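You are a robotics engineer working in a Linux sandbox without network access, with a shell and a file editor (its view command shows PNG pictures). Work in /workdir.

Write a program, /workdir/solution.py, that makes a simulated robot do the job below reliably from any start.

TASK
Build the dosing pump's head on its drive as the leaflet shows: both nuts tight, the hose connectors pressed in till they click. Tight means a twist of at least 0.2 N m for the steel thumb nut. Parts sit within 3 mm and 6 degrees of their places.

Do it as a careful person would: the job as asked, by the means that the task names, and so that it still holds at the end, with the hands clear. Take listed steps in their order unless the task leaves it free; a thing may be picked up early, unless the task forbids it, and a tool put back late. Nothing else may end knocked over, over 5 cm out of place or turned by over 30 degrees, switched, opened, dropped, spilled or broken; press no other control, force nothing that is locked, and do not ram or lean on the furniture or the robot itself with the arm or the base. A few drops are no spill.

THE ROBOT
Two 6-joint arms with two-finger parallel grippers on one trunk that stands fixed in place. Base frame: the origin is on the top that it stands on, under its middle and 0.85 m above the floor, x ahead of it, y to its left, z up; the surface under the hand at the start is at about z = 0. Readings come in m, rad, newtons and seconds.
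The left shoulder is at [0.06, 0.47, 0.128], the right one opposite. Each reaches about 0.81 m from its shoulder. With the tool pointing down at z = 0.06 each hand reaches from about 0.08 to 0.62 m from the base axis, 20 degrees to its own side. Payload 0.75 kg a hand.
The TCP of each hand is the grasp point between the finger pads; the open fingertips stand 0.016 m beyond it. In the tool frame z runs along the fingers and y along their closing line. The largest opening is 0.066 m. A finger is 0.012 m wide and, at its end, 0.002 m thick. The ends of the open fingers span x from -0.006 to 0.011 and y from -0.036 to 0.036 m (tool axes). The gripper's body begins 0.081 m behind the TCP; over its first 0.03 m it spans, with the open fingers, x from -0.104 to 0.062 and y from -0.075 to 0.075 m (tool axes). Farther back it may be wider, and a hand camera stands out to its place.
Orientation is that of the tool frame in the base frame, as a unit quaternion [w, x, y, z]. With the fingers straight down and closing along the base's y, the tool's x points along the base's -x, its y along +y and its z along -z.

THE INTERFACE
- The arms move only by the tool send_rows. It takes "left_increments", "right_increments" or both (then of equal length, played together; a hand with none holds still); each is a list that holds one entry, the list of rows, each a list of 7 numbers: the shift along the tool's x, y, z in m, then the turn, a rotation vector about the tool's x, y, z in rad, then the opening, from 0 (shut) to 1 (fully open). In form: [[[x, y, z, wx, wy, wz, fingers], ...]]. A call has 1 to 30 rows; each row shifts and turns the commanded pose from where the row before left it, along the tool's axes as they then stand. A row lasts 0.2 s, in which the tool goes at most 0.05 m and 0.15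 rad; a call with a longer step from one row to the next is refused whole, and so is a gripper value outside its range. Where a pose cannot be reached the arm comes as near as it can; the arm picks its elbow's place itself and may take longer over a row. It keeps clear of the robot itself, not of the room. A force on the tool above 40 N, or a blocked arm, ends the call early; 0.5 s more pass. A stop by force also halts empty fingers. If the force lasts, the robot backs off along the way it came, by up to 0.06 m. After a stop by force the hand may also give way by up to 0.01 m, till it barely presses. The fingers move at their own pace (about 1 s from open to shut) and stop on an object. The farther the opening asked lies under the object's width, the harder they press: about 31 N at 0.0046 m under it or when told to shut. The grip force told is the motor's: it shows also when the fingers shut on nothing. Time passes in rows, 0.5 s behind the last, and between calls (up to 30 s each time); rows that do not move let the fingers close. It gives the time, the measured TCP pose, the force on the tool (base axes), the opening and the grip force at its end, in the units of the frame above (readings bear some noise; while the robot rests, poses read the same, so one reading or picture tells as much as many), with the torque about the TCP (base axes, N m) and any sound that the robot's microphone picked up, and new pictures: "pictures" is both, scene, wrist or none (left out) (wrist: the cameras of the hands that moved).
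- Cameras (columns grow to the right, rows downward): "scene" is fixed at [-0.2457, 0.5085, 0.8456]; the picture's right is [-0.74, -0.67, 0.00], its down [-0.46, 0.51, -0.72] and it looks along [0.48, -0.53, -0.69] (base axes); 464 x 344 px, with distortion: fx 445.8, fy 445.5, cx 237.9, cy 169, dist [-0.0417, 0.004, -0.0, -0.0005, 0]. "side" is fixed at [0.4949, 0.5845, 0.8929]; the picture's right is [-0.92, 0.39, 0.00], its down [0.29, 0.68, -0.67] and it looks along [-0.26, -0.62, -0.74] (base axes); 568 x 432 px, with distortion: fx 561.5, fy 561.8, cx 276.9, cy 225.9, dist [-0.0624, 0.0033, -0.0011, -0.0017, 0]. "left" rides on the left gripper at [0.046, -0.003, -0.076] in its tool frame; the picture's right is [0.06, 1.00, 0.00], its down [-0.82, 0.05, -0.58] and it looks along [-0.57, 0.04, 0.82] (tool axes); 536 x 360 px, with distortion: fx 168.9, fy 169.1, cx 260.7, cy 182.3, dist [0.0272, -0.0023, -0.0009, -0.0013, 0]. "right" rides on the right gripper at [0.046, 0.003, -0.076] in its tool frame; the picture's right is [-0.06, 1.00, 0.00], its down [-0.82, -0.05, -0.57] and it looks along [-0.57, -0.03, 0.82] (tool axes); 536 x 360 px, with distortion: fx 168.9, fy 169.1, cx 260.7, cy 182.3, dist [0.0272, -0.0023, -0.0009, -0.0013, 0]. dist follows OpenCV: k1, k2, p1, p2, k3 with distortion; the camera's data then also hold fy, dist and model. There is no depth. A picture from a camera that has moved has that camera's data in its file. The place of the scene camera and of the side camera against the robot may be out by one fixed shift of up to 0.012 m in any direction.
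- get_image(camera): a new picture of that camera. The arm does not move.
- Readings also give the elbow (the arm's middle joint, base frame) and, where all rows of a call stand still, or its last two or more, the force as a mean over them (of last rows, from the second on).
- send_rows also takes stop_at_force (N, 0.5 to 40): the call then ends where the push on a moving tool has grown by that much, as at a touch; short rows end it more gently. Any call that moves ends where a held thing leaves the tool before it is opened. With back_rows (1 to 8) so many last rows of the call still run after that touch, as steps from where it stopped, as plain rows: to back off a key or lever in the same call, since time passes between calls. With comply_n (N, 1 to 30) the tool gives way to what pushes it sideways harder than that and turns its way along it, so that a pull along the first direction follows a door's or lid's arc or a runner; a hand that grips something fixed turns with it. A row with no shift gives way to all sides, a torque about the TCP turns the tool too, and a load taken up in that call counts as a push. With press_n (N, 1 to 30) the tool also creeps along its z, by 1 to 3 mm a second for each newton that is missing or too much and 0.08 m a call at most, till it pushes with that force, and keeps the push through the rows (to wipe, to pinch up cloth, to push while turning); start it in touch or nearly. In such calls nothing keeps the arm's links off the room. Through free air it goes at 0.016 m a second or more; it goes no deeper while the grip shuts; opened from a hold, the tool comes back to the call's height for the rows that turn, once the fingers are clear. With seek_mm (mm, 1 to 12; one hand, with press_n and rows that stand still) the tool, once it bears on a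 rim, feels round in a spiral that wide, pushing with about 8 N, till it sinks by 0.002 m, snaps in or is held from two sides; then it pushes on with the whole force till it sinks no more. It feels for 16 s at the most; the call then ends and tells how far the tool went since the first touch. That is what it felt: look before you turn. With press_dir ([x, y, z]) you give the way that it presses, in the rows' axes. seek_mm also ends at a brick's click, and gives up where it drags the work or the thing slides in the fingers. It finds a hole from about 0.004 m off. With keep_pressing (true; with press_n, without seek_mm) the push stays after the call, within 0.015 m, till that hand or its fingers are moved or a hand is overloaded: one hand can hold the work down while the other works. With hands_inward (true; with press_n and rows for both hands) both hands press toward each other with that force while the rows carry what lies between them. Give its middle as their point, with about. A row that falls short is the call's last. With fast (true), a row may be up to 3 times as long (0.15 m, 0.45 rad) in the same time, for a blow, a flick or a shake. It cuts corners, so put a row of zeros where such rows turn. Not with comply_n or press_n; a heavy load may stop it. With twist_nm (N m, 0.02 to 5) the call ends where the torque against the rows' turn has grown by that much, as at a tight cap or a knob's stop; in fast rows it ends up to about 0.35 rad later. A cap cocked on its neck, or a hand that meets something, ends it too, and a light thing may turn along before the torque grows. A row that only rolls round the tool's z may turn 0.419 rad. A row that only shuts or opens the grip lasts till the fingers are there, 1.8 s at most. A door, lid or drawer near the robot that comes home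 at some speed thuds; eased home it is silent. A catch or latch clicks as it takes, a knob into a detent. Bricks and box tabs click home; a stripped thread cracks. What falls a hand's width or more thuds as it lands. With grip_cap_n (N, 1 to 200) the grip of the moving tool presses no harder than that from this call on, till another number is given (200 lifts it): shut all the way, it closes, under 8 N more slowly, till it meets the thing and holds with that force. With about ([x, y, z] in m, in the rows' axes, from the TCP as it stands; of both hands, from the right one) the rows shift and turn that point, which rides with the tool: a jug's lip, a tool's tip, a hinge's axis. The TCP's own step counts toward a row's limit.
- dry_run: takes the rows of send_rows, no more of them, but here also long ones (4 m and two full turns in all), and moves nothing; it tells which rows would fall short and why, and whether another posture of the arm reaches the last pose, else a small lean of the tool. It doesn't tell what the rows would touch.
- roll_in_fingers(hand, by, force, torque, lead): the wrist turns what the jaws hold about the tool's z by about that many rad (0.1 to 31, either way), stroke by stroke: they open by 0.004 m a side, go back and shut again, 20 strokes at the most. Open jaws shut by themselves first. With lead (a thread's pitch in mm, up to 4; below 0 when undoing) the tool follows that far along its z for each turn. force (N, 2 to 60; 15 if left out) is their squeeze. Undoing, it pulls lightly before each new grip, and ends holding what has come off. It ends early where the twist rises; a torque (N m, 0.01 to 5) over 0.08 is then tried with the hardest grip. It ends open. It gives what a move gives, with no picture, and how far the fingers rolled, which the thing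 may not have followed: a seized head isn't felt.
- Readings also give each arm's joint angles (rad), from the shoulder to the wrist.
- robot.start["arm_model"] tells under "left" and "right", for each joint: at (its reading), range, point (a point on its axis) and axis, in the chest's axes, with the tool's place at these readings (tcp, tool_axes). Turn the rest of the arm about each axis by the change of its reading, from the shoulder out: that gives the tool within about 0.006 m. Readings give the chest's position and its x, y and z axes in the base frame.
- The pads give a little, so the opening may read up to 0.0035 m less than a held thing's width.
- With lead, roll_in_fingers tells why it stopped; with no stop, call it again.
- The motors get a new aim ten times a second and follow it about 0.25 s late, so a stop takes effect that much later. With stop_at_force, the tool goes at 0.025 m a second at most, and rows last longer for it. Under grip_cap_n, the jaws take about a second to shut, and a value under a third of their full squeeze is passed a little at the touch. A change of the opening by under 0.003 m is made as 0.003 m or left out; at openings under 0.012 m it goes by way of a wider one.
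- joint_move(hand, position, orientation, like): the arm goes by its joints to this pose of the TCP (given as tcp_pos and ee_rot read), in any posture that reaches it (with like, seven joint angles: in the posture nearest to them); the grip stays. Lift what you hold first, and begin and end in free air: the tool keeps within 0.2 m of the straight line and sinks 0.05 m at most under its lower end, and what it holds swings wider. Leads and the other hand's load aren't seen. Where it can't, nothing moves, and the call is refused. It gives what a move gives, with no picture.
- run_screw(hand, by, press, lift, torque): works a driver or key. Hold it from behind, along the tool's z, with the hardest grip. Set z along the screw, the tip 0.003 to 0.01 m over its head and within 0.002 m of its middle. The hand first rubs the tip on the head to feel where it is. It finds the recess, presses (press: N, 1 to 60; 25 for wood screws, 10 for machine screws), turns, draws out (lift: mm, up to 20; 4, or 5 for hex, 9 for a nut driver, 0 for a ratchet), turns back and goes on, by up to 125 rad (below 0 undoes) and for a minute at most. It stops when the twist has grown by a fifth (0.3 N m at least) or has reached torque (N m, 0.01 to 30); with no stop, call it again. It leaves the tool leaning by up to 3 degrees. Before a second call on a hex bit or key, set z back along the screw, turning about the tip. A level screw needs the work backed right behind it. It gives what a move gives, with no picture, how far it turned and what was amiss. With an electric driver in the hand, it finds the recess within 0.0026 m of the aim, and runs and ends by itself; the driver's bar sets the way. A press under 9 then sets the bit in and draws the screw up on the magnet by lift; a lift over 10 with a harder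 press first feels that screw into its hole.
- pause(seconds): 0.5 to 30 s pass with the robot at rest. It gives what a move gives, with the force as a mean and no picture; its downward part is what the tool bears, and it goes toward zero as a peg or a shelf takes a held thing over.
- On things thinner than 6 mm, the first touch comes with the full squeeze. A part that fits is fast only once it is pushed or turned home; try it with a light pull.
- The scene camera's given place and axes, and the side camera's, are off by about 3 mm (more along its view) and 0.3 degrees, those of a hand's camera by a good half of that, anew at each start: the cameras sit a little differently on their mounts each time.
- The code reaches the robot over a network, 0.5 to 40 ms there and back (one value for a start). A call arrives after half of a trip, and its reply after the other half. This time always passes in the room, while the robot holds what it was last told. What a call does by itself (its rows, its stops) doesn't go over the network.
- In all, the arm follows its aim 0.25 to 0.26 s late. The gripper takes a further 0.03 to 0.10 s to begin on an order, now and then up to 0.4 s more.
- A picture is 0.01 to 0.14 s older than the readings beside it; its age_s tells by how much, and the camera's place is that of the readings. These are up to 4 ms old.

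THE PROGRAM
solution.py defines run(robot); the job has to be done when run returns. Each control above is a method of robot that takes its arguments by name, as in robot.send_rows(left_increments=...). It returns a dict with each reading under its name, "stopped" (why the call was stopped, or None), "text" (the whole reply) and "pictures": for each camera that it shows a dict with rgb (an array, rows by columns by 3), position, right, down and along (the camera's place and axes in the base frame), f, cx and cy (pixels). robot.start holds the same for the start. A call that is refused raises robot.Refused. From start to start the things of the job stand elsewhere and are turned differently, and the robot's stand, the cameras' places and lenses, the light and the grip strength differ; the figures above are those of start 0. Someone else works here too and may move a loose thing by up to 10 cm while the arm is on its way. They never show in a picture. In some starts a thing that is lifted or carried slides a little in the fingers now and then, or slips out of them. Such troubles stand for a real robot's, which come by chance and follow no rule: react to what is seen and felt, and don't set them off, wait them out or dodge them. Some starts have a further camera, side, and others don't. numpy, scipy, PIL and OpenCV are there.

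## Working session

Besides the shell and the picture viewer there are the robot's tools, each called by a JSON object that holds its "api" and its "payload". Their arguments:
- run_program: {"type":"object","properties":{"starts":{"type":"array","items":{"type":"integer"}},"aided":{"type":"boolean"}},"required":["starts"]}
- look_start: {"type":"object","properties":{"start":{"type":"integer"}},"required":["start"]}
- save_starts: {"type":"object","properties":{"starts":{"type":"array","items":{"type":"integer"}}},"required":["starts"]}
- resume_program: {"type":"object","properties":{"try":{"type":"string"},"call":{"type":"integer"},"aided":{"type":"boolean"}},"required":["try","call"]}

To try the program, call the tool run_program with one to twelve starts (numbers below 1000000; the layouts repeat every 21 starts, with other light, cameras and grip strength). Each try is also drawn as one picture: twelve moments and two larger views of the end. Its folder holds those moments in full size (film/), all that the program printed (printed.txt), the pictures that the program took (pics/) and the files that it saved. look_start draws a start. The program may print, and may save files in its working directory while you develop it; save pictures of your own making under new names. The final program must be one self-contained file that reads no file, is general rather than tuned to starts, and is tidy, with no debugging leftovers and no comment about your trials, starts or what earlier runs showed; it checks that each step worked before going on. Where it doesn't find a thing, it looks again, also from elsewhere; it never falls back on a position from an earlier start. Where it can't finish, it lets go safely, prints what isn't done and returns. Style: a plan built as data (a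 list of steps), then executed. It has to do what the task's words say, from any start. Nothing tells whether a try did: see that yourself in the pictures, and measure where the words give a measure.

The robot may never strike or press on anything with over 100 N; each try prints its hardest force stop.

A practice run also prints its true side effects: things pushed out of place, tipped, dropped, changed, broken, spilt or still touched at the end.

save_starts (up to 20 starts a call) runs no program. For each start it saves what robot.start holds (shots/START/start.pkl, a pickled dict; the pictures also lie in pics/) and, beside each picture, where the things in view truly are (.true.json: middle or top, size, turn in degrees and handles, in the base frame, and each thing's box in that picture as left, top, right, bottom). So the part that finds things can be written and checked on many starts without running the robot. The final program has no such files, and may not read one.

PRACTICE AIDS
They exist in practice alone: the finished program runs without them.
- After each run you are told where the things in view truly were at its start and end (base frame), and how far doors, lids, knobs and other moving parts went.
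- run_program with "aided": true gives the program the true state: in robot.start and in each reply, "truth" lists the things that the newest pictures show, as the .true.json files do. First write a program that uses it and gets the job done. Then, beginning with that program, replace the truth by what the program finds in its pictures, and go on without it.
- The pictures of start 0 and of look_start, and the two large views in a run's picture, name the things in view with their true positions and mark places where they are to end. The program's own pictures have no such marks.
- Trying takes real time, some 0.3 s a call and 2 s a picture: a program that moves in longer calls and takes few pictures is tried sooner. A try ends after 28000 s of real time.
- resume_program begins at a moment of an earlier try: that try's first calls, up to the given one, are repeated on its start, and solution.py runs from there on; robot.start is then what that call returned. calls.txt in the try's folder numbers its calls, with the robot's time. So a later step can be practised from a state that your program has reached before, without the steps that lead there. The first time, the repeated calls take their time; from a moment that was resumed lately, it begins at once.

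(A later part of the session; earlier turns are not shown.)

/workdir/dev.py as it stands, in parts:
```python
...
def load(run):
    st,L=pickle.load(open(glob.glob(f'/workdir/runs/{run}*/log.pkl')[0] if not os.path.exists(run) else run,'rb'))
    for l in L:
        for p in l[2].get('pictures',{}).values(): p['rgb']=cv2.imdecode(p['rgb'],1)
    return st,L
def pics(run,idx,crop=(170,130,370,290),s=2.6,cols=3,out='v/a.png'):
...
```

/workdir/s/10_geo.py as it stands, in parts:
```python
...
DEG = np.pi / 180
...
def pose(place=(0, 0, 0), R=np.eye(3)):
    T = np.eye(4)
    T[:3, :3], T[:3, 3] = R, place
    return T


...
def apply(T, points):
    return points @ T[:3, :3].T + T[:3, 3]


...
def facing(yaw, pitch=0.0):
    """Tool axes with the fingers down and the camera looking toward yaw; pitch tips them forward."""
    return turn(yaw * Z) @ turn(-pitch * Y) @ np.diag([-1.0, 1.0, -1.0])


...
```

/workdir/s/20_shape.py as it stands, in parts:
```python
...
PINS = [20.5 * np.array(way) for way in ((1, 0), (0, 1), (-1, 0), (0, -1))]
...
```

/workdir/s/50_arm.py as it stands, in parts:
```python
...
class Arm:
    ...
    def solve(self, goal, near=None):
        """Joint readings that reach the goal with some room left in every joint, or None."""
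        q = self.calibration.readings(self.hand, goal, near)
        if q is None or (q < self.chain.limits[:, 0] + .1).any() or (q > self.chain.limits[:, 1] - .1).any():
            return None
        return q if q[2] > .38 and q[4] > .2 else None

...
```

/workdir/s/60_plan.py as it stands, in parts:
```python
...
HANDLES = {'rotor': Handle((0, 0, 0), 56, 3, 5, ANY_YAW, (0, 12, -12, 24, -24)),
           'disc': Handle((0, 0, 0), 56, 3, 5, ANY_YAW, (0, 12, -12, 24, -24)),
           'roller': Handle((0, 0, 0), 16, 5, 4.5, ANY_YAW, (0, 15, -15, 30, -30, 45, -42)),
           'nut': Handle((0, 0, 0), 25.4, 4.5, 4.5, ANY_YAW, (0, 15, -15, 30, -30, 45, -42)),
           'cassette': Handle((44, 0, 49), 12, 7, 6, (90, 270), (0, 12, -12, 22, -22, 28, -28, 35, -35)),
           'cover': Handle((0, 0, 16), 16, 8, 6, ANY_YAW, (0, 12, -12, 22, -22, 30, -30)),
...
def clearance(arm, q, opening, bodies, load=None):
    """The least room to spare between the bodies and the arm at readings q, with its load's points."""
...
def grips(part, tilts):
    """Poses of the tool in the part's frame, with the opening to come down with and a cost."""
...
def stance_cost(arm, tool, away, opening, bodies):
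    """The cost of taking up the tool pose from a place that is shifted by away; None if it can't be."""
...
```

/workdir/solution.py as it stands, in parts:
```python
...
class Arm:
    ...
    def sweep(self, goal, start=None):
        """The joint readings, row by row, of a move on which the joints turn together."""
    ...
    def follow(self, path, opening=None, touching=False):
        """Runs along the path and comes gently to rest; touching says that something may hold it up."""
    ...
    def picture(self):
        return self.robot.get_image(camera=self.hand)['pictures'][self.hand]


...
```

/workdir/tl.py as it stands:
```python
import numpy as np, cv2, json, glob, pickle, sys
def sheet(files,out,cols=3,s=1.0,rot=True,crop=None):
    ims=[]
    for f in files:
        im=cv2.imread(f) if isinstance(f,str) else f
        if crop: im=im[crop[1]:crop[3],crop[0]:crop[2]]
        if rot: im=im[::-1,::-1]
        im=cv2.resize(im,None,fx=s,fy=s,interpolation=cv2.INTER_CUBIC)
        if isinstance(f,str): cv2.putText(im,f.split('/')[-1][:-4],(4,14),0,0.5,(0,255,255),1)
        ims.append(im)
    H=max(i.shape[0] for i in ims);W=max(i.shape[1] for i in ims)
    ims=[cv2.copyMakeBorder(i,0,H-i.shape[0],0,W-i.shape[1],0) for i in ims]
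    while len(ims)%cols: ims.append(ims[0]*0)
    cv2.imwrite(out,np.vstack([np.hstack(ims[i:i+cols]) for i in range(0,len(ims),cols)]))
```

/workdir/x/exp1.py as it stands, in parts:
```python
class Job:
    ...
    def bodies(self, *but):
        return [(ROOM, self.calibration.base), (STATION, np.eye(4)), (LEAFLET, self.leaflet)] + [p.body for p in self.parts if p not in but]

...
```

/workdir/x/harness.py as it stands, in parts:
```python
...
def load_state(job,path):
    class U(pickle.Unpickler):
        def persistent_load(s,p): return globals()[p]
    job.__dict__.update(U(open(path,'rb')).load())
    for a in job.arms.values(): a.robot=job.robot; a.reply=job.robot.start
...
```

```bash
cd /workdir; tail -22 runs/009_start0/printed.txt | cut -c1-220; tail -12 runs/009_start12/printed.txt | cut -c1-220
cat > t2.py <<'E'
from dev import *
exec(open('x/harness.py').read()); exec(open('x/exp1.py').read())
for run in ('009_start0','009_start12'):
    st,L=load(run)
    class R: start=st
    job=Job(R); load_state(job,f'runs/{run}/state_rotor.pkl')
    rotor=[p for p in job.parts if p.kind=='rotor'][0]
    arm=job.arms['right']
    for part in [p for p in job.parts if p.kind=='roller']:
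        n=0; bodies=job.bodies(part)
        for grip,op,c in grips(part,HANDLES['roller'].tilts):
            pick=part.T@grip
            n+=stance_cost(arm,pick,-32*pick[:3,2],op,bodies) is not None
        print(run,part.place,'picks',n)
    for pin in PINS:
        p=apply(rotor.T,np.r_[pin,0]); out=[]
        for yaw in range(0,360,15):
            best=None
            for tilt in (0,):
                R_=facing(yaw*DEG,tilt*DEG); T=pose(np.r_[p[:2],88.3]-R_@[1,0,13],R_)
                q=arm.solve(T)
                out.append('--' if q is None else '%.1f'%clearance(arm,q,22,job.bodies()))
        print(p,' '.join(out))
E
python t2.py
```

```text
[45 45]    err [ 0.02 -0.55 -0.77] [-0.25  0.05 -0.  ]
[46 46] lowered F [1.3, 1.6, 4.4] lag [ 3.86 -3.15 -2.47 -5.19  0.77  4.39]
[47 46] low st 0.91 fit 0.9 32 slip [-0.03 -0.01  0.13] [0.01 0.06 0.  ] vis-read [-0.27 -0.84  0.2 ] at [ 19.77   0.57 106.84] tilt 0.25
[47 46]    left [ 0.24 -0.51 -0.34] [-0.24  0.06  0.04]
[48 48] lowered F [1.4, 1.1, 4.7] lag [ 1.42 -2.93 -3.04 -4.98 -1.06  1.67]
[49 48] low st 0.95 fit 0.8 13 slip [ 0.03 -0.03  0.17] [-0.08  1.25  0.  ] vis-read [-0.12 -0.59  0.54] at [19.75  0.58 88.51] tilt 1.37
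[49 48]    left [ 0.26 -0.52 -0.21] [-0.14  1.36 -0.04]
[52 51] released 0.87 [19.73  0.42 88.56] tilt 1.17 yaw -0.21
Traceback (most recent call last):
  File "solution.py", line 1045, in run
    try: main(r)
         ~~~~^^^
  File "solution.py", line 1205, in main
    p = apply(rotor.T, np.r_[pin, 0]); job.mount(get(job, 'roller'), yaws((*p[:2], 88.3), 24), 25.2, ['right'])
                                       ~~~~~~~~~^^^^^^^^^^^^^^^^^^^^^^^^^^^^^^^^^^^^^^^^^^^^^^^^^^^^^^^^^^^^^^^
  File "solution.py", line 1158, in mount
    plan = self.pick(part, goals, depth + 24, hands, tilts); arm = plan.arm
  File "solution.py", line 1090, in pick
    arm = plan.arm; grip = part.T @ plan.grip
          ^^^^^^^^
AttributeError: 'NoneType' object has no attribute 'arm'
real 131 in calls 127 pictures 24 27
    try: main(r)
         ~~~~^^^
  File "solution.py", line 1205, in main
    p = apply(rotor.T, np.r_[pin, 0]); job.mount(get(job, 'roller'), yaws((*p[:2], 88.3), 24), 25.2, ['right'])
                                       ~~~~~~~~~^^^^^^^^^^^^^^^^^^^^^^^^^^^^^^^^^^^^^^^^^^^^^^^^^^^^^^^^^^^^^^^
  File "solution.py", line 1158, in mount
    plan = self.pick(part, goals, depth + 24, hands, tilts); arm = plan.arm
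  File "solution.py", line 1090, in pick
    arm = plan.arm; grip = part.T @ plan.grip
          ^^^^^^^^
AttributeError: 'NoneType' object has no attribute 'arm'
real 79 in calls 75 pictures 13 14
009_start0 [-27. 116.  17.] picks 2
009_start0 [ 57. 103.  17.] picks 2
009_start0 [ 159. -218.    9.] picks 66
009_start0 [ 160. -183.    9.] picks 13
[20.01  0.06 75.16] 1.5 -1.5 -3.8 -7.0 -6.8 -6.4 -6.0 -6.7 -6.8 -6.6 -3.8 -1.3 2.0 -1.3 -3.8 -- -- -6.8 -6.2 -6.3 -6.9 -7.1 -3.8 -1.6
[-0.34 20.7  75.3 ] -6.3 -6.3 -6.8 -6.4 -3.8 -1.3 1.5 -1.5 -3.9 -6.3 -6.6 -7.0 -5.9 -6.7 -6.6 -6.0 -- -1.0 2.0 -1.3 -3.4 -5.8 -6.6 -7.4
[-20.98   0.34  75.41] 2.2 -1.0 -3.8 -5.7 -6.4 -6.8 -5.8 -7.0 -6.4 -6.0 -3.8 -1.4 1.7 -1.3 -3.8 -6.1 -- -6.4 -6.2 -7.4 -6.6 -5.5 -3.4 -1.0
[ -0.63 -20.3   75.27] -6.7 -7.3 -7.1 -6.1 -3.2 -1.3 2.2 -1.1 -3.8 -6.4 -7.1 -6.3 -6.3 -7.0 -7.0 -- -- -1.6 1.6 -1.3 -3.8 -6.7 -7.3 -5.9
009_start12 [144.97 -53.8    9.  ] picks 0
009_start12 [ 162.41 -295.34    9.  ] picks 112
009_start12 [ 148.17 -116.73    9.  ] picks 0
009_start12 [  -2.89 -261.09   17.  ] picks 154
[-20.03   0.14  74.4 ] 3.2 -0.8 -3.8 -6.6 -6.8 -6.6 -6.0 -6.5 -6.7 -7.0 -3.8 -1.2 2.7 -1.1 -3.8 -7.0 -- -6.3 -6.2 -6.8 -6.9 -6.5 -3.7 -0.9
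[  0.54 -20.28  74.05] -6.2 -6.4 -7.0 -6.4 -3.8 -1.5 2.7 -1.0 -3.3 -6.1 -7.1 -7.3 -6.6 -6.0 -7.3 -6.7 -- -1.8 2.3 -1.2 -3.7 -6.7 -7.0 -6.9
[20.96  0.3  73.82] 2.5 -1.8 -3.9 -6.1 -6.3 -7.0 -5.8 -6.8 -6.3 -5.7 -3.9 -1.4 2.9 -1.5 -3.4 -- -- -7.4 -6.1 -6.4 -6.6 -6.1 -3.9 -1.6
[ 0.38 20.72 74.17] -5.9 -7.0 -6.6 -6.3 -3.9 -1.1 2.5 -1.7 -3.9 -6.3 -6.8 -6.3 -6.3 -7.4 -6.6 -5.8 -- -0.8 2.9 -1.3 -3.9 -5.9 -6.6 -6.7
```

```bash
cd /workdir; python - <<'E'
import json,glob
for n in (0,12):
  for f in sorted(glob.glob(f'shots/{n}/pics/*scene*.true.json')):
    for t in json.load(open(f))['things']:
        if 'leaf' in t['name'] or 'conn' in t['name'] or 'stud' in t['name']: print(n,{k:v for k,v in t.items() if k!='box'})
E
ls shots/0/pics shots/1/pics shots/2/pics; grep -c . runs/009_start0/calls.txt; tail -3 runs/009_start0/calls.txt; for n in $(seq 0 20); do ls shots/$n/pics | grep -c side.png; done | tr '\n' ' '
```

```text
0 {'name': 'hose connector', 'centre': [0.274, -0.198, 0.015], 'size': [0.014, 0.014, 0.036], 'yaw': -74.0, 'tilt': 91, 'foot_top_z': [0.007, 0.023]}
0 {'name': 'hose connector', 'centre': [0.265, -0.463, 0.007], 'size': [0.014, 0.014, 0.036], 'yaw': 175.0, 'tilt': 91, 'foot_top_z': [0.0, 0.014]}
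12 {'name': 'hose connector', 'centre': [0.181, -0.38, 0.008], 'size': [0.014, 0.014, 0.036], 'yaw': -129.0, 'tilt': 103, 'foot_top_z': [-0.004, 0.02]}
12 {'name': 'hose connector', 'centre': [0.208, -0.234, 0.015], 'size': [0.014, 0.014, 0.036], 'yaw': -36.0, 'tilt': 91, 'foot_top_z': [0.007, 0.023]}
shots/0/pics:
000_left.json
000_left.png
000_left.true.json
000_right.json
000_right.png
000_right.true.json
000_scene.json
000_scene.png
000_scene.true.json
000_side.json
000_side.png
000_side.true.json

shots/1/pics:
000_left.json
000_left.png
000_left.true.json
000_right.json
000_right.png
000_right.true.json
000_scene.json
000_scene.png
000_scene.true.json
000_side.json
000_side.png
000_side.true.json

shots/2/pics:
000_left.json
000_left.png
000_left.true.json
000_right.json
000_right.png
000_right.true.json
000_scene.json
000_scene.png
000_scene.true.json
000_side.json
000_side.png
000_side.true.json
52
50 49.6 s send_rows
51 51.1 s send_rows
52 51.1 s get_image
1 1 1 1 1 1 1 1 1 1 1 1 1 1 1 1 1 1 1 1 1 
```

View /workdir/runs/009_start0/film.png

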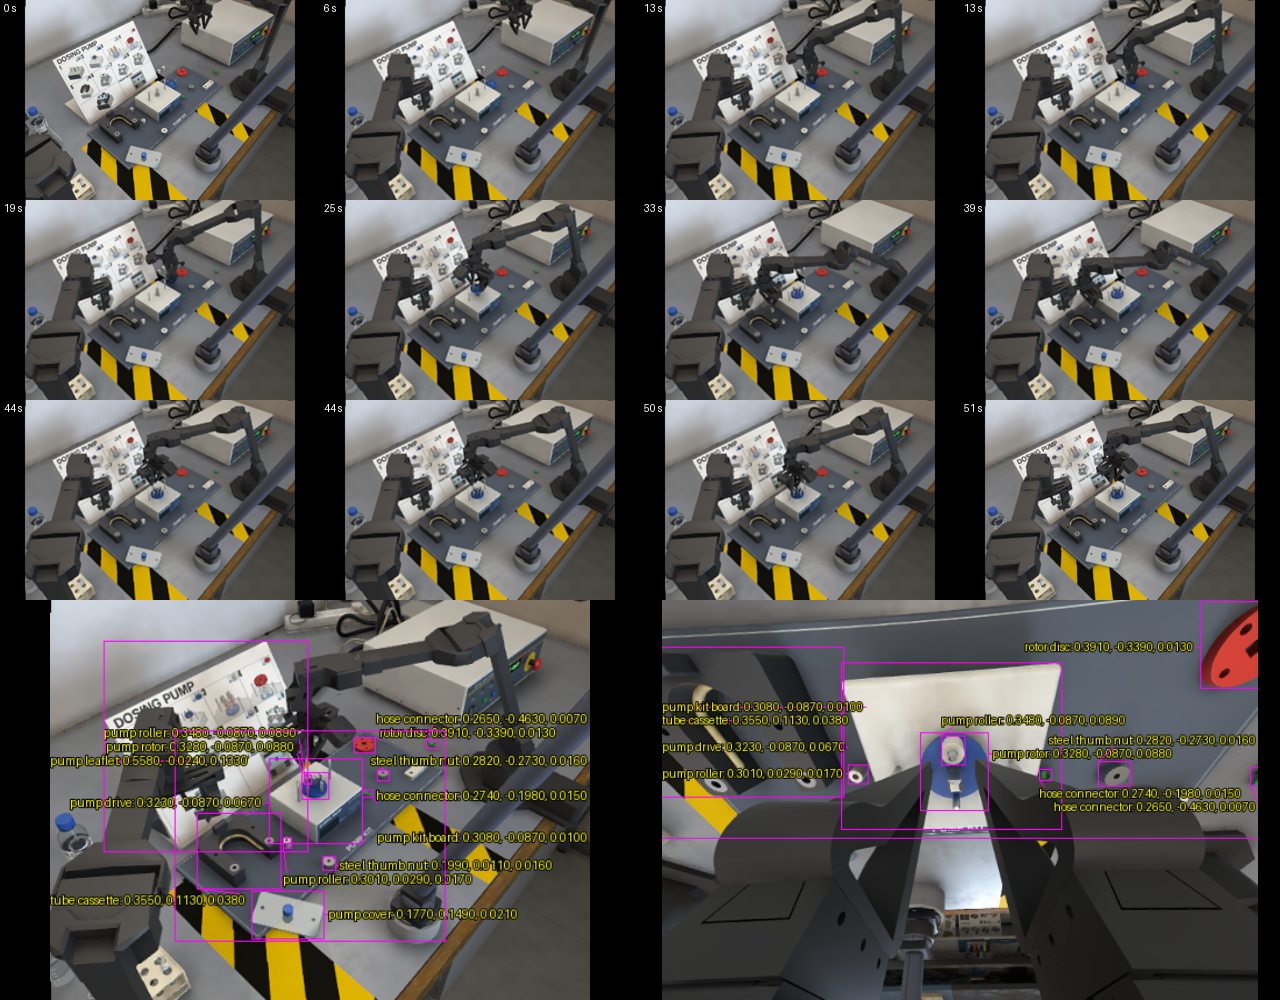

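```bash
cd /workdir; python - <<'E'
import json,glob
d=json.load(open('shots/12/pics/000_scene.true.json')); print(d.keys())
for k in d:
    if k!='things': print(k,str(d[k])[:600])
print([t['name'] for t in d['things']])
from dev import *
st,L=load('009_start12'); t=st['truth']; print(type(t), t.keys() if isinstance(t,dict) else [x['name'] for x in t])
E
grep -i leaflet v/layouts.txt | cut -c1-200 | head -3
```

```text
dict_keys(['time_s', 'things'])
time_s 0.0
['pump drive', 'pump rotor', 'pump roller', 'pump roller', 'pump roller', 'pump roller', 'rotor disc', 'tube cassette', 'pump cover', 'steel thumb nut', 'hose connector', 'steel thumb nut', 'hose connector', 'water bottle cap', 'small beaker', 'lab beaker']
<class 'list'> ['pump drive', 'pump rotor', 'pump roller', 'pump roller', 'pump roller', 'pump roller', 'rotor disc', 'tube cassette', 'pump cover', 'steel thumb nut', 'hose connector', 'steel thumb nut', 'hose connector', 'water bottle cap', 'small beaker', 'lab beaker']
   pump leaflet [0.585, -0.03, 0.133] [0.42, 0.193, 0.265] -90.0 0 [0.0, 0.265] 
   pump leaflet [0.593, -0.019, 0.133] [0.42, 0.193, 0.265] -90.0 0 [0.0, 0.265] 
```

```bash
cd /workdir; cat > x/m2.py <<'E'
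def main(robot):
    job = Job(robot); cal = job.calibration
    for h, pts in (('left', [(440, 130), (350, 110), (250, 110), (150, 130), (None, 0)]), ('right', [(440, -230), (350, -260), (250, -290), (150, -300), (240, -110), (420, -100), (None, 0)])):
        arm = job.arms[h]
        for x, y in pts:
            goal = pose((x, y, 200), facing(0)) if x else pose((380, 470 if h == 'left' else -400, 240), facing(0))
            q = arm.solve(goal)
            if q is None: print('no', x, y); continue
            arm.follow(arm.sweep(q), 66)
            if x: arm.picture()
    robot.get_image(camera='scene')
E
cat s/[0-9]*.py x/harness.py x/exp1.py x/m2.py > solution.py
```

```text
(no output)
```

{"api": "run_program", "payload": {"starts": [0,2,3,4,5,6,9,11,12,14,18,19], "aided": true}}

```text
start 0: the program ran to its end; ended at 24 s after 23 calls; force stops 0; side effects: none; picture: runs/010_start0/film.png
truly, at the start (base frame, m): pump drive middle [0.323, -0.087, 0.067], turned -90.0 degrees; pump rotor middle [0.369, -0.229, 0.025], turned -45.0 degrees; pump roller middle [0.301, 0.029, 0.017], turned -4.0 degrees; pump roller middle [0.385, 0.016, 0.017], turned -99.0 degrees; pump roller middle [0.487, -0.305, 0.009], turned 10.0 degrees; pump roller middle [0.488, -0.27, 0.009], turned -25.0 degrees; rotor disc middle [0.391, -0.339, 0.013], turned 145.0 degrees; tube cassette middle [0.355, 0.113, 0.038], turned -90.0 degrees; pump cover middle [0.177, 0.149, 0.021], turned 30.0 degrees; steel thumb nut middle [0.199, 0.011, 0.016], turned -22.0 degrees; hose connector middle [0.274, -0.198, 0.015], turned -74.0 degrees; steel thumb nut middle [0.282, -0.273, 0.016], turned -180.0 degrees; hose connector middle [0.265, -0.463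, 0.007], turned 175.0 degrees; water bottle cap middle [0.52, 0.49, 0.164], turned -85.0 degrees; small beaker middle [0.39, 0.495, 0.034], turned -120.0 degrees; lab beaker middle [0.38, 0.39, 0.048], turned -70.0 degrees
truly, at the end (base frame, m): pump drive middle [0.323, -0.087, 0.067], turned -90.0 degrees; pump rotor middle [0.369, -0.229, 0.025], turned -45.0 degrees; pump roller middle [0.301, 0.029, 0.017], turned -4.0 degrees; pump roller middle [0.385, 0.016, 0.017], turned -99.0 degrees; pump roller middle [0.487, -0.305, 0.009], turned 10.0 degrees; pump roller middle [0.488, -0.27, 0.009], turned -25.0 degrees; rotor disc middle [0.391, -0.339, 0.013], turned 145.0 degrees; tube cassette middle [0.355, 0.113, 0.038], turned -90.0 degrees; pump cover middle [0.177, 0.149, 0.021], turned 30.0 degrees; steel thumb nut middle [0.199, 0.011, 0.016], turned -22.0 degrees; hose connector middle [0.274, -0.198, 0.015], turned -74.0 degrees; steel thumb nut middle [0.282, -0.273, 0.016], turned -180.0 degrees; hose connector middle [0.265, -0.463, 0.007], turned 175.0 degrees; small beaker middle [0.39, 0.495, 0.034], turned -120.0 degrees; sample tube middle [0.222, 0.481, 0.055], turned -90.0 degrees; sample tube middle [0.222, 0.455, 0.055], turned -93.0 degrees
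real 54 in calls 54 pictures 11 18

start 2: the program ran to its end; ended at 24 s after 23 calls; force stops 0; side effects: none; picture: runs/010_start2/film.png
truly, at the start (base frame, m): pump drive middle [0.325, -0.09, 0.067], turned -90.0 degrees; pump rotor middle [0.38, -0.235, 0.025], turned -90.0 degrees; pump roller middle [0.434, -0.163, 0.017], turned -44.0 degrees; pump roller middle [0.466, -0.208, 0.009], turned -37.0 degrees; pump roller middle [0.357, -0.355, 0.017], turned -176.0 degrees; pump roller middle [0.455, -0.126, 0.009], turned 95.0 degrees; rotor disc middle [0.436, -0.344, 0.012], turned 13.0 degrees; tube cassette middle [0.336, 0.206, 0.038], turned 179.0 degrees; pump cover middle [0.193, 0.035, 0.021], turned -84.0 degrees; steel thumb nut middle [0.166, -0.309, 0.008], turned -170.0 degrees; hose connector middle [0.275, -0.382, 0.015], turned -95.0 degrees; steel thumb nut middle [0.269, -0.194, 0.016], turned -180.0 degrees; hose connector middle [0.22, -0.165, 0.015], turned -124.0 degrees; water bottle cap middle [0.52, 0.49, 0.164], turned -85.0 degrees; small beaker middle [0.39, 0.495, 0.034], turned -120.0 degrees; lab beaker middle [0.38, 0.39, 0.048], turned -70.0 degrees
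truly, at the end (base frame, m): pump drive middle [0.325, -0.09, 0.067], turned -90.0 degrees; pump rotor middle [0.38, -0.235, 0.025], turned -90.0 degrees; pump roller middle [0.434, -0.163, 0.017], turned -44.0 degrees; pump roller middle [0.466, -0.208, 0.009], turned -37.0 degrees; pump roller middle [0.357, -0.355, 0.017], turned -176.0 degrees; pump roller middle [0.455, -0.126, 0.009], turned 95.0 degrees; rotor disc middle [0.436, -0.344, 0.012], turned 13.0 degrees; tube cassette middle [0.336, 0.206, 0.038], turned 179.0 degrees; pump cover middle [0.193, 0.035, 0.021], turned -84.0 degrees; steel thumb nut middle [0.166, -0.309, 0.008], turned -170.0 degrees; hose connector middle [0.275, -0.382, 0.015], turned -95.0 degrees; steel thumb nut middle [0.269, -0.194, 0.016], turned -180.0 degrees; hose connector middle [0.22, -0.165, 0.015], turned -124.0 degrees; water bottle cap middle [0.52, 0.49, 0.164], turned -85.0 degrees; tube stopper middle [0.222, 0.483, 0.107], turned -90.0 degrees; tube stopper middle [0.22, 0.459, 0.107], turned -97.0 degrees
real 47 in calls 47 pictures 11 16

start 3: the program ran to its end; ended at 24 s after 23 calls; force stops 0; side effects: none; picture: runs/010_start3/film.png
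truly, at the start (base frame, m): pump drive middle [0.325, -0.09, 0.067], turned -90.0 degrees; pump rotor middle [0.442, -0.171, 0.024], turned -1.0 degrees; pump roller middle [0.464, -0.303, 0.009], turned -64.0 degrees; pump roller middle [0.365, 0.011, 0.017], turned -68.0 degrees; pump roller middle [0.467, -0.261, 0.009], turned 99.0 degrees; pump roller middle [0.317, -0.205, 0.017], turned 108.0 degrees; rotor disc middle [0.377, -0.356, 0.013], turned 76.0 degrees; tube cassette middle [0.4, 0.13, 0.038], turned -91.0 degrees; pump cover middle [0.17, 0.094, 0.02], turned 34.0 degrees; steel thumb nut middle [0.161, -0.12, 0.008], turned 160.0 degrees; hose connector middle [0.269, 0.017, 0.015], turned 113.0 degrees; steel thumb nut middle [0.305, -0.423, 0.013], turned -173.0 degrees; hose connector middle [0.231, -0.227, 0.015], turned -30.0 degrees; water bottle cap middle [0.52, 0.49, 0.164], turned -85.0 degrees; small beaker middle [0.39, 0.495, 0.034], turned -120.0 degrees; lab beaker middle [0.38, 0.39, 0.048], turned -70.0 degrees
truly, at the end (base frame, m): pump drive middle [0.325, -0.09, 0.067], turned -90.0 degrees; pump rotor middle [0.442, -0.171, 0.024], turned -1.0 degrees; pump roller middle [0.464, -0.303, 0.009], turned -64.0 degrees; pump roller middle [0.365, 0.011, 0.017], turned -68.0 degrees; pump roller middle [0.467, -0.261, 0.009], turned 99.0 degrees; pump roller middle [0.317, -0.205, 0.017], turned 108.0 degrees; rotor disc middle [0.377, -0.356, 0.013], turned 76.0 degrees; tube cassette middle [0.4, 0.13, 0.038], turned -91.0 degrees; pump cover middle [0.17, 0.094, 0.02], turned 34.0 degrees; steel thumb nut middle [0.161, -0.12, 0.008], turned 160.0 degrees; hose connector middle [0.269, 0.017, 0.015], turned 113.0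 degrees; steel thumb nut middle [0.305, -0.423, 0.013], turned -173.0 degrees; hose connector middle [0.231, -0.227, 0.015], turned -30.0 degrees; water bottle cap middle [0.52, 0.49, 0.164], turned -85.0 degrees; tube stopper middle [0.222, 0.481, 0.107], turned -90.0 degrees; tube stopper middle [0.221, 0.457, 0.107], turned -94.0 degrees
real 50 in calls 50 pictures 11 15

start 4: the program ran to its end; ended at 24 s after 23 calls; force stops 0; side effects: none; picture: runs/010_start4/film.png
truly, at the start (base frame, m): pump drive middle [0.325, -0.09, 0.067], turned -90.0 degrees; pump rotor middle [0.408, -0.218, 0.025], turned 14.0 degrees; pump roller middle [0.352, -0.312, 0.017], turned -118.0 degrees; pump roller middle [0.465, -0.059, 0.009], turned 25.0 degrees; pump roller middle [0.32, -0.199, 0.017], turned -160.0 degrees; pump roller middle [0.317, -0.379, 0.017], turned -136.0 degrees; rotor disc middle [0.412, -0.318, 0.013], turned 85.0 degrees; tube cassette middle [0.393, 0.135, 0.038], turned -62.0 degrees; pump cover middle [0.187, 0.14, 0.021], turned 60.0 degrees; steel thumb nut middle [0.165, -0.189, 0.008], turned 145.0 degrees; hose connector middle [0.274, -0.366, 0.015], turned -4.0 degrees; steel thumb nut middle [0.177, -0.031, 0.011], turned 126.0 degrees; hose connector middle [0.271, -0.322, 0.015], turned 25.0 degrees; water bottle cap middle [0.52, 0.49, 0.164], turned -85.0 degrees; small beaker middle [0.39, 0.495, 0.034], turned -120.0 degrees; lab beaker middle [0.38, 0.39, 0.048], turned -70.0 degrees
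truly, at the end (base frame, m): pump drive middle [0.325, -0.09, 0.067], turned -90.0 degrees; pump rotor middle [0.408, -0.218, 0.025], turned 14.0 degrees; pump roller middle [0.352, -0.312, 0.017], turned -118.0 degrees; pump roller middle [0.465, -0.059, 0.009], turned 25.0 degrees; pump roller middle [0.32, -0.199, 0.017], turned -160.0 degrees; pump roller middle [0.317, -0.379, 0.017], turned -136.0 degrees; rotor disc middle [0.412, -0.318, 0.013], turned 85.0 degrees; tube cassette middle [0.393, 0.135, 0.038], turned -62.0 degrees; pump cover middle [0.187, 0.14, 0.021], turned 60.0 degrees; steel thumb nut middle [0.165, -0.189, 0.008], turned 145.0 degrees; hose connector middle [0.274, -0.366, 0.015], turned -4.0 degrees; steel thumb nut middle [0.177, -0.031, 0.011], turned 126.0 degrees; hose connector middle [0.271, -0.322, 0.015], turned 25.0 degrees; water bottle cap middle [0.52, 0.49, 0.164], turned -85.0 degrees; tube stopper middle [0.222, 0.481, 0.107], turned -90.0 degrees; tube stopper middle [0.221, 0.457, 0.107], turned -93.0 degrees
real 45 in calls 45 pictures 11 12

start 5: the program ran to its end; ended at 23 s after 23 calls; force stops 0; side effects: none; picture: runs/010_start5/film.png
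truly, at the start (base frame, m): pump drive middle [0.311, -0.076, 0.067], turned -91.0 degrees; pump rotor middle [0.364, -0.221, 0.025], turned -91.0 degrees; pump roller middle [0.41, -0.009, 0.017], turned -144.0 degrees; pump roller middle [0.418, -0.155, 0.017], turned -103.0 degrees; pump roller middle [0.455, -0.282, 0.009], turned -49.0 degrees; pump roller middle [0.429, -0.207, 0.007], turned 75.0 degrees; rotor disc middle [0.319, -0.304, 0.013], turned -163.0 degrees; tube cassette middle [0.376, 0.127, 0.038], turned -108.0 degrees; pump cover middle [0.187, 0.161, 0.021], turned 104.0 degrees; steel thumb nut middle [0.181, -0.19, 0.016], turned -85.0 degrees; hose connector middle [0.1, -0.267, 0.007], turned 162.0 degrees; steel thumb nut middle [0.336, -0.466, 0.008], turned -35.0 degrees; hose connector middle [0.131, -0.27, 0.007], turned -49.0 degrees; water bottle cap middle [0.52, 0.49, 0.164], turned -85.0 degrees; small beaker middle [0.39, 0.495, 0.034], turned -120.0 degrees; lab beaker middle [0.38, 0.39, 0.048], turned -70.0 degrees
truly, at the end (base frame, m): pump drive middle [0.311, -0.076, 0.067], turned -91.0 degrees; pump rotor middle [0.364, -0.221, 0.025], turned -91.0 degrees; pump roller middle [0.41, -0.009, 0.017], turned -144.0 degrees; pump roller middle [0.418, -0.155, 0.017], turned -103.0 degrees; pump roller middle [0.455, -0.282, 0.009], turned -49.0 degrees; pump roller middle [0.429, -0.207, 0.007], turned 75.0 degrees; rotor disc middle [0.319, -0.304, 0.013], turned -163.0 degrees; tube cassette middle [0.376, 0.127, 0.038], turned -108.0 degrees; pump cover middle [0.187, 0.161, 0.021], turned 104.0 degrees; steel thumb nut middle [0.181, -0.19, 0.016], turned -85.0 degrees; hose connector middle [0.1, -0.267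, 0.007], turned 162.0 degrees; steel thumb nut middle [0.336, -0.466, 0.008], turned -35.0 degrees; hose connector middle [0.131, -0.27, 0.007], turned -49.0 degrees; water bottle cap middle [0.52, 0.49, 0.164], turned -85.0 degrees; tube stopper middle [0.222, 0.481, 0.107], turned -90.0 degrees; tube stopper middle [0.221, 0.457, 0.107], turned -94.0 degrees
real 46 in calls 46 pictures 11 13

start 6: the program ran to its end; ended at 24 s after 23 calls; force stops 0; side effects: none; picture: runs/010_start6/film.png
truly, at the start (base frame, m): pump drive middle [0.325, -0.09, 0.067], turned -90.0 degrees; pump rotor middle [0.414, -0.231, 0.025], turned 24.0 degrees; pump roller middle [0.459, -0.012, 0.009], turned 14.0 degrees; pump roller middle [0.422, -0.019, 0.017], turned -46.0 degrees; pump roller middle [0.313, -0.375, 0.017], turned -173.0 degrees; pump roller middle [0.389, -0.311, 0.017], turned 30.0 degrees; rotor disc middle [0.426, -0.378, 0.013], turned 59.0 degrees; tube cassette middle [0.373, 0.188, 0.038], turned -104.0 degrees; pump cover middle [0.174, 0.059, 0.02], turned 103.0 degrees; steel thumb nut middle [0.227, -0.236, 0.016], turned 46.0 degrees; hose connector middle [0.218, -0.162, 0.015], turned -112.0 degrees; steel thumb nut middle [0.048, -0.228, 0.008], turned -136.0 degrees; hose connector middle [0.237, -0.418, 0.007], turned -76.0 degrees; water bottle cap middle [0.52, 0.49, 0.164], turned -85.0 degrees; small beaker middle [0.39, 0.495, 0.034], turned -120.0 degrees; lab beaker middle [0.38, 0.39, 0.048], turned -70.0 degrees
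truly, at the end (base frame, m): pump drive middle [0.325, -0.09, 0.067], turned -90.0 degrees; pump rotor middle [0.414, -0.231, 0.025], turned 24.0 degrees; pump roller middle [0.459, -0.012, 0.009], turned 14.0 degrees; pump roller middle [0.422, -0.019, 0.017], turned -46.0 degrees; pump roller middle [0.313, -0.375, 0.017], turned -173.0 degrees; pump roller middle [0.389, -0.311, 0.017], turned 30.0 degrees; rotor disc middle [0.426, -0.378, 0.013], turned 59.0 degrees; tube cassette middle [0.373, 0.188, 0.038], turned -104.0 degrees; pump cover middle [0.174, 0.059, 0.02], turned 103.0 degrees; steel thumb nut middle [0.227, -0.236, 0.016], turned 46.0 degrees; hose connector middle [0.218, -0.162, 0.015], turned -112.0 degrees; steel thumb nut middle [0.048, -0.228, 0.008], turned -136.0 degrees; hose connector middle [0.237, -0.418, 0.007], turned -76.0 degrees; tube stopper middle [0.222, 0.481, 0.107], turned -90.0 degrees; tube stopper middle [0.221, 0.457, 0.107], turned -93.0 degrees; tube stopper middle [0.222, 0.508, 0.107], turned -90.0 degrees
real 54 in calls 54 pictures 11 18

start 9: the program ran to its end; ended at 24 s after 23 calls; force stops 0; side effects: none; picture: runs/010_start9/film.png
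truly, at the start (base frame, m): pump drive middle [0.325, -0.09, 0.067], turned -90.0 degrees; pump rotor middle [0.486, -0.367, 0.017], turned -171.0 degrees; pump roller middle [0.387, -0.196, 0.017], turned 125.0 degrees; pump roller middle [0.487, -0.306, 0.009], turned 89.0 degrees; pump roller middle [0.302, -0.227, 0.017], turned 35.0 degrees; pump roller middle [0.466, -0.138, 0.009], turned -16.0 degrees; rotor disc middle [0.389, -0.251, 0.013], turned -1.0 degrees; tube cassette middle [0.396, 0.116, 0.038], turned -85.0 degrees; pump cover middle [0.251, 0.057, 0.021], turned 17.0 degrees; steel thumb nut middle [0.162, -0.129, 0.008], turned 24.0 degrees; hose connector middle [0.234, -0.032, 0.015], turned 82.0 degrees; steel thumb nut middle [0.223, -0.078, 0.016], turned -3.0 degrees; hose connector middle [0.188, -0.212, 0.015], turned 159.0 degrees; water bottle cap middle [0.52, 0.49, 0.164], turned -85.0 degrees; small beaker middle [0.39, 0.495, 0.034], turned -120.0 degrees; lab beaker middle [0.38, 0.39, 0.048], turned -70.0 degrees
truly, at the end (base frame, m): pump drive middle [0.325, -0.09, 0.067], turned -90.0 degrees; pump rotor middle [0.486, -0.367, 0.017], turned -171.0 degrees; pump roller middle [0.387, -0.196, 0.017], turned 125.0 degrees; pump roller middle [0.487, -0.306, 0.009], turned 89.0 degrees; pump roller middle [0.302, -0.227, 0.017], turned 35.0 degrees; pump roller middle [0.466, -0.138, 0.009], turned -16.0 degrees; rotor disc middle [0.389, -0.251, 0.013], turned -1.0 degrees; tube cassette middle [0.396, 0.116, 0.038], turned -85.0 degrees; pump cover middle [0.251, 0.057, 0.021], turned 17.0 degrees; steel thumb nut middle [0.162, -0.129, 0.008], turned 24.0 degrees; hose connector middle [0.234, -0.032, 0.015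], turned 82.0 degrees; steel thumb nut middle [0.223, -0.078, 0.016], turned -3.0 degrees; hose connector middle [0.188, -0.212, 0.015], turned 159.0 degrees; water bottle cap middle [0.52, 0.49, 0.164], turned -85.0 degrees; tube stopper middle [0.222, 0.481, 0.107], turned -90.0 degrees; tube stopper middle [0.221, 0.457, 0.107], turned -93.0 degrees
real 50 in calls 50 pictures 11 15

start 11: the program ran to its end; ended at 23 s after 23 calls; force stops 0; side effects: none; picture: runs/010_start11/film.png
truly, at the start (base frame, m): pump drive middle [0.317, -0.078, 0.067], turned -91.0 degrees; pump rotor middle [0.342, -0.289, 0.025], turned -86.0 degrees; pump roller middle [0.343, -0.366, 0.017], turned -26.0 degrees; pump roller middle [0.417, 0.023, 0.017], turned 121.0 degrees; pump roller middle [0.419, -0.27, 0.017], turned 9.0 degrees; pump roller middle [0.367, -0.187, 0.017], turned 150.0 degrees; rotor disc middle [0.426, -0.352, 0.011], turned -34.0 degrees; tube cassette middle [0.353, 0.121, 0.038], turned -91.0 degrees; pump cover middle [0.192, 0.121, 0.021], turned 168.0 degrees; steel thumb nut middle [0.191, 0.041, 0.016], turned 95.0 degrees; hose connector middle [0.254, -0.44, 0.007], turned 51.0 degrees; steel thumb nut middle [0.211, -0.383, 0.016], turned 13.0 degrees; hose connector middle [0.187, -0.302, 0.015], turned -140.0 degrees; pump kit board middle [0.302, -0.078, 0.01], turned -91.0 degrees; pump leaflet middle [0.593, -0.019, 0.133], turned -90.0 degrees; blank tube middle [0.222, 0.377, 0.055], turned -90.0 degrees
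truly, at the end (base frame, m): pump drive middle [0.317, -0.078, 0.067], turned -91.0 degrees; pump rotor middle [0.342, -0.289, 0.025], turned -86.0 degrees; pump roller middle [0.343, -0.366, 0.017], turned -26.0 degrees; pump roller middle [0.417, 0.023, 0.017], turned 121.0 degrees; pump roller middle [0.419, -0.27, 0.017], turned 9.0 degrees; pump roller middle [0.367, -0.187, 0.017], turned 150.0 degrees; rotor disc middle [0.426, -0.352, 0.011], turned -34.0 degrees; tube cassette middle [0.353, 0.121, 0.038], turned -91.0 degrees; pump cover middle [0.192, 0.121, 0.021], turned 168.0 degrees; steel thumb nut middle [0.191, 0.041, 0.016], turned 95.0 degrees; hose connector middle [0.254, -0.44, 0.007], turned 51.0 degrees; steel thumb nut middle [0.211, -0.383, 0.016], turned 13.0 degrees; hose connector middle [0.187, -0.302, 0.015], turned -140.0 degrees; small beaker middle [0.39, 0.495, 0.034], turned -120.0 degrees; lab beaker middle [0.38, 0.39, 0.048], turned -70.0 degrees; glass test tube middle [0.247, 0.428, 0.055], turned -90.0 degrees
real 44 in calls 43 pictures 11 12

start 12: the program ran to its end; ended at 23 s after 23 calls; force stops 0; side effects: none; picture: runs/010_start12/film.png
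truly, at the start (base frame, m): pump drive middle [0.31, -0.058, 0.067], turned -92.0 degrees; pump rotor middle [0.38, -0.199, 0.025], turned -169.0 degrees; pump roller middle [0.458, -0.117, 0.009], turned -28.0 degrees; pump roller middle [0.467, -0.359, 0.009], turned 155.0 degrees; pump roller middle [0.459, -0.18, 0.009], turned 10.0 degrees; pump roller middle [0.303, -0.319, 0.017], turned -71.0 degrees; rotor disc middle [0.383, -0.31, 0.013], turned 101.0 degrees; tube cassette middle [0.389, 0.12, 0.038], turned -115.0 degrees; pump cover middle [0.187, 0.157, 0.021], turned -154.0 degrees; steel thumb nut middle [0.178, 0.031, 0.016], turned 124.0 degrees; hose connector middle [0.181, -0.38, 0.008], turned -129.0 degrees; steel thumb nut middle [0.319, -0.431, 0.008], turned 126.0 degrees; hose connector middle [0.208, -0.234, 0.015], turned -36.0 degrees; water bottle cap middle [0.52, 0.49, 0.164], turned -85.0 degrees; small beaker middle [0.39, 0.495, 0.034], turned -120.0 degrees; lab beaker middle [0.38, 0.39, 0.048], turned -70.0 degrees
truly, at the end (base frame, m): pump drive middle [0.31, -0.058, 0.067], turned -92.0 degrees; pump rotor middle [0.38, -0.199, 0.025], turned -169.0 degrees; pump roller middle [0.458, -0.117, 0.009], turned -28.0 degrees; pump roller middle [0.467, -0.359, 0.009], turned 155.0 degrees; pump roller middle [0.459, -0.18, 0.009], turned 10.0 degrees; pump roller middle [0.303, -0.319, 0.017], turned -71.0 degrees; rotor disc middle [0.383, -0.31, 0.013], turned 101.0 degrees; tube cassette middle [0.389, 0.12, 0.038], turned -115.0 degrees; pump cover middle [0.187, 0.157, 0.021], turned -154.0 degrees; steel thumb nut middle [0.178, 0.031, 0.016], turned 124.0 degrees; hose connector middle [0.181, -0.38, 0.008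], turned -129.0 degrees; steel thumb nut middle [0.319, -0.431, 0.008], turned 126.0 degrees; hose connector middle [0.208, -0.234, 0.015], turned -36.0 degrees; water bottle cap middle [0.52, 0.49, 0.164], turned -85.0 degrees; tube stopper middle [0.222, 0.482, 0.107], turned -90.0 degrees; tube stopper middle [0.22, 0.457, 0.107], turned -95.0 degrees
real 52 in calls 52 pictures 11 18

start 14: the program ran to its end; ended at 23 s after 23 calls; force stops 0; side effects: none; picture: runs/010_start14/film.png
truly, at the start (base frame, m): pump drive middle [0.331, -0.087, 0.067], turned -90.0 degrees; pump rotor middle [0.388, -0.232, 0.025], turned -90.0 degrees; pump roller middle [0.388, 0.02, 0.017], turned 10.0 degrees; pump roller middle [0.431, -0.017, 0.017], turned 40.0 degrees; pump roller middle [0.304, -0.252, 0.017], turned -160.0 degrees; pump roller middle [0.453, -0.216, 0.007], turned 89.0 degrees; rotor disc middle [0.458, -0.324, 0.01], turned 124.0 degrees; tube cassette middle [0.365, 0.148, 0.038], turned 50.0 degrees; pump cover middle [0.224, 0.162, 0.021], turned 94.0 degrees; steel thumb nut middle [0.299, -0.412, 0.013], turned -176.0 degrees; hose connector middle [0.232, -0.439, 0.007], turned -64.0 degrees; steel thumb nut middle [0.323, -0.462, 0.008], turned -5.0 degrees; hose connector middle [0.208, -0.308, 0.015], turned -139.0 degrees; water bottle cap middle [0.52, 0.49, 0.164], turned -85.0 degrees; small beaker middle [0.39, 0.495, 0.034], turned -120.0 degrees; lab beaker middle [0.38, 0.39, 0.048], turned -70.0 degrees
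truly, at the end (base frame, m): pump drive middle [0.331, -0.087, 0.067], turned -90.0 degrees; pump rotor middle [0.388, -0.232, 0.025], turned -90.0 degrees; pump roller middle [0.388, 0.02, 0.017], turned 10.0 degrees; pump roller middle [0.431, -0.017, 0.017], turned 40.0 degrees; pump roller middle [0.304, -0.252, 0.017], turned -160.0 degrees; pump roller middle [0.453, -0.216, 0.007], turned 89.0 degrees; rotor disc middle [0.458, -0.324, 0.01], turned 124.0 degrees; tube cassette middle [0.365, 0.148, 0.038], turned 50.0 degrees; pump cover middle [0.224, 0.162, 0.021], turned 94.0 degrees; steel thumb nut middle [0.299, -0.412, 0.013], turned -176.0 degrees; hose connector middle [0.232, -0.439, 0.007], turned -64.0 degrees; steel thumb nut middle [0.323, -0.462, 0.008], turned -5.0 degrees; hose connector middle [0.208, -0.308, 0.015], turned -139.0 degrees; water bottle cap middle [0.52, 0.49, 0.164], turned -85.0 degrees; tube stopper middle [0.222, 0.482, 0.107], turned -90.0 degrees; tube stopper middle [0.221, 0.457, 0.107], turned -93.0 degrees
real 54 in calls 53 pictures 11 18

start 18: the program ran to its end; ended at 24 s after 23 calls; force stops 0; side effects: none; picture: runs/010_start18/film.png
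truly, at the start (base frame, m): pump drive middle [0.325, -0.09, 0.067], turned -90.0 degrees; pump rotor middle [0.38, -0.235, 0.025], turned -90.0 degrees; pump roller middle [0.419, -0.13, 0.017], turned 49.0 degrees; pump roller middle [0.47, -0.232, 0.009], turned -34.0 degrees; pump roller middle [0.321, -0.349, 0.017], turned 59.0 degrees; pump roller middle [0.459, -0.354, 0.009], turned 160.0 degrees; rotor disc middle [0.38, -0.33, 0.013], turned -90.0 degrees; tube cassette middle [0.384, 0.211, 0.038], turned -144.0 degrees; pump cover middle [0.223, 0.068, 0.021], turned -178.0 degrees; steel thumb nut middle [0.171, -0.17, 0.013], turned 90.0 degrees; hose connector middle [0.213, -0.252, 0.015], turned -152.0 degrees; steel thumb nut middle [0.225, -0.125, 0.016], turned -2.0 degrees; hose connector middle [0.254, -0.256, 0.015], turned 71.0 degrees; water bottle cap middle [0.52, 0.49, 0.164], turned -85.0 degrees; small beaker middle [0.39, 0.495, 0.034], turned -120.0 degrees; lab beaker middle [0.38, 0.39, 0.048], turned -70.0 degrees
truly, at the end (base frame, m): pump drive middle [0.325, -0.09, 0.067], turned -90.0 degrees; pump rotor middle [0.38, -0.235, 0.025], turned -90.0 degrees; pump roller middle [0.419, -0.13, 0.017], turned 49.0 degrees; pump roller middle [0.47, -0.232, 0.009], turned -34.0 degrees; pump roller middle [0.321, -0.349, 0.017], turned 59.0 degrees; pump roller middle [0.459, -0.354, 0.009], turned 160.0 degrees; rotor disc middle [0.38, -0.33, 0.013], turned -90.0 degrees; tube cassette middle [0.384, 0.211, 0.038], turned -144.0 degrees; pump cover middle [0.223, 0.068, 0.021], turned -178.0 degrees; steel thumb nut middle [0.171, -0.17, 0.013], turned 90.0 degrees; hose connector middle [0.213, -0.252, 0.015], turned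 -152.0 degrees; steel thumb nut middle [0.225, -0.125, 0.016], turned -2.0 degrees; hose connector middle [0.254, -0.256, 0.015], turned 71.0 degrees; water bottle cap middle [0.52, 0.49, 0.164], turned -85.0 degrees; tube stopper middle [0.222, 0.483, 0.107], turned -90.0 degrees; tube stopper middle [0.223, 0.511, 0.107], turned -88.0 degrees
real 47 in calls 47 pictures 11 14

start 19: the program ran to its end; ended at 24 s after 23 calls; force stops 0; side effects: none; picture: runs/010_start19/film.png
truly, at the start (base frame, m): pump drive middle [0.314, -0.094, 0.067], turned -90.0 degrees; pump rotor middle [0.368, -0.24, 0.025], turned -90.0 degrees; pump roller middle [0.475, -0.267, 0.009], turned -134.0 degrees; pump roller middle [0.47, -0.368, 0.009], turned -159.0 degrees; pump roller middle [0.471, -0.109, 0.009], turned -173.0 degrees; pump roller middle [0.307, -0.226, 0.017], turned -92.0 degrees; rotor disc middle [0.346, -0.32, 0.013], turned 7.0 degrees; tube cassette middle [0.356, 0.083, 0.038], turned -60.0 degrees; pump cover middle [0.168, 0.145, 0.02], turned -94.0 degrees; steel thumb nut middle [0.223, 0.044, 0.016], turned 177.0 degrees; hose connector middle [0.185, -0.154, 0.015], turned -168.0 degrees; steel thumb nut middle [0.271, -0.472, 0.008], turned -172.0 degrees; hose connector middle [0.267, -0.348, 0.015], turned -114.0 degrees; water bottle cap middle [0.52, 0.49, 0.164], turned -85.0 degrees; small beaker middle [0.39, 0.495, 0.034], turned -120.0 degrees; lab beaker middle [0.38, 0.39, 0.048], turned -70.0 degrees
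truly, at the end (base frame, m): pump drive middle [0.314, -0.094, 0.067], turned -90.0 degrees; pump rotor middle [0.368, -0.24, 0.025], turned -90.0 degrees; pump roller middle [0.475, -0.267, 0.009], turned -134.0 degrees; pump roller middle [0.47, -0.368, 0.009], turned -159.0 degrees; pump roller middle [0.471, -0.109, 0.009], turned -173.0 degrees; pump roller middle [0.307, -0.226, 0.017], turned -92.0 degrees; rotor disc middle [0.346, -0.32, 0.013], turned 7.0 degrees; tube cassette middle [0.356, 0.083, 0.038], turned -60.0 degrees; pump cover middle [0.168, 0.145, 0.02], turned -94.0 degrees; steel thumb nut middle [0.223, 0.044, 0.016], turned 177.0 degrees; hose connector middle [0.185, -0.154, 0.015], turned -168.0 degrees; steel thumb nut middle [0.271, -0.472, 0.008], turned -172.0 degrees; hose connector middle [0.267, -0.348, 0.015], turned -114.0 degrees; water bottle cap middle [0.52, 0.49, 0.164], turned -85.0 degrees; tube stopper middle [0.222, 0.482, 0.107], turned -90.0 degrees; tube stopper middle [0.219, 0.458, 0.107], turned -98.0 degrees
real 51 in calls 51 pictures 11 16
```

```bash
cd /workdir
python - <<'E'
from dev import *
pics('010_start14',[2,4,6,8,11,13,15,17,19,21],crop=(0,0,536,230),s=1.25,cols=2)
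E
```

```text
(no output)
```

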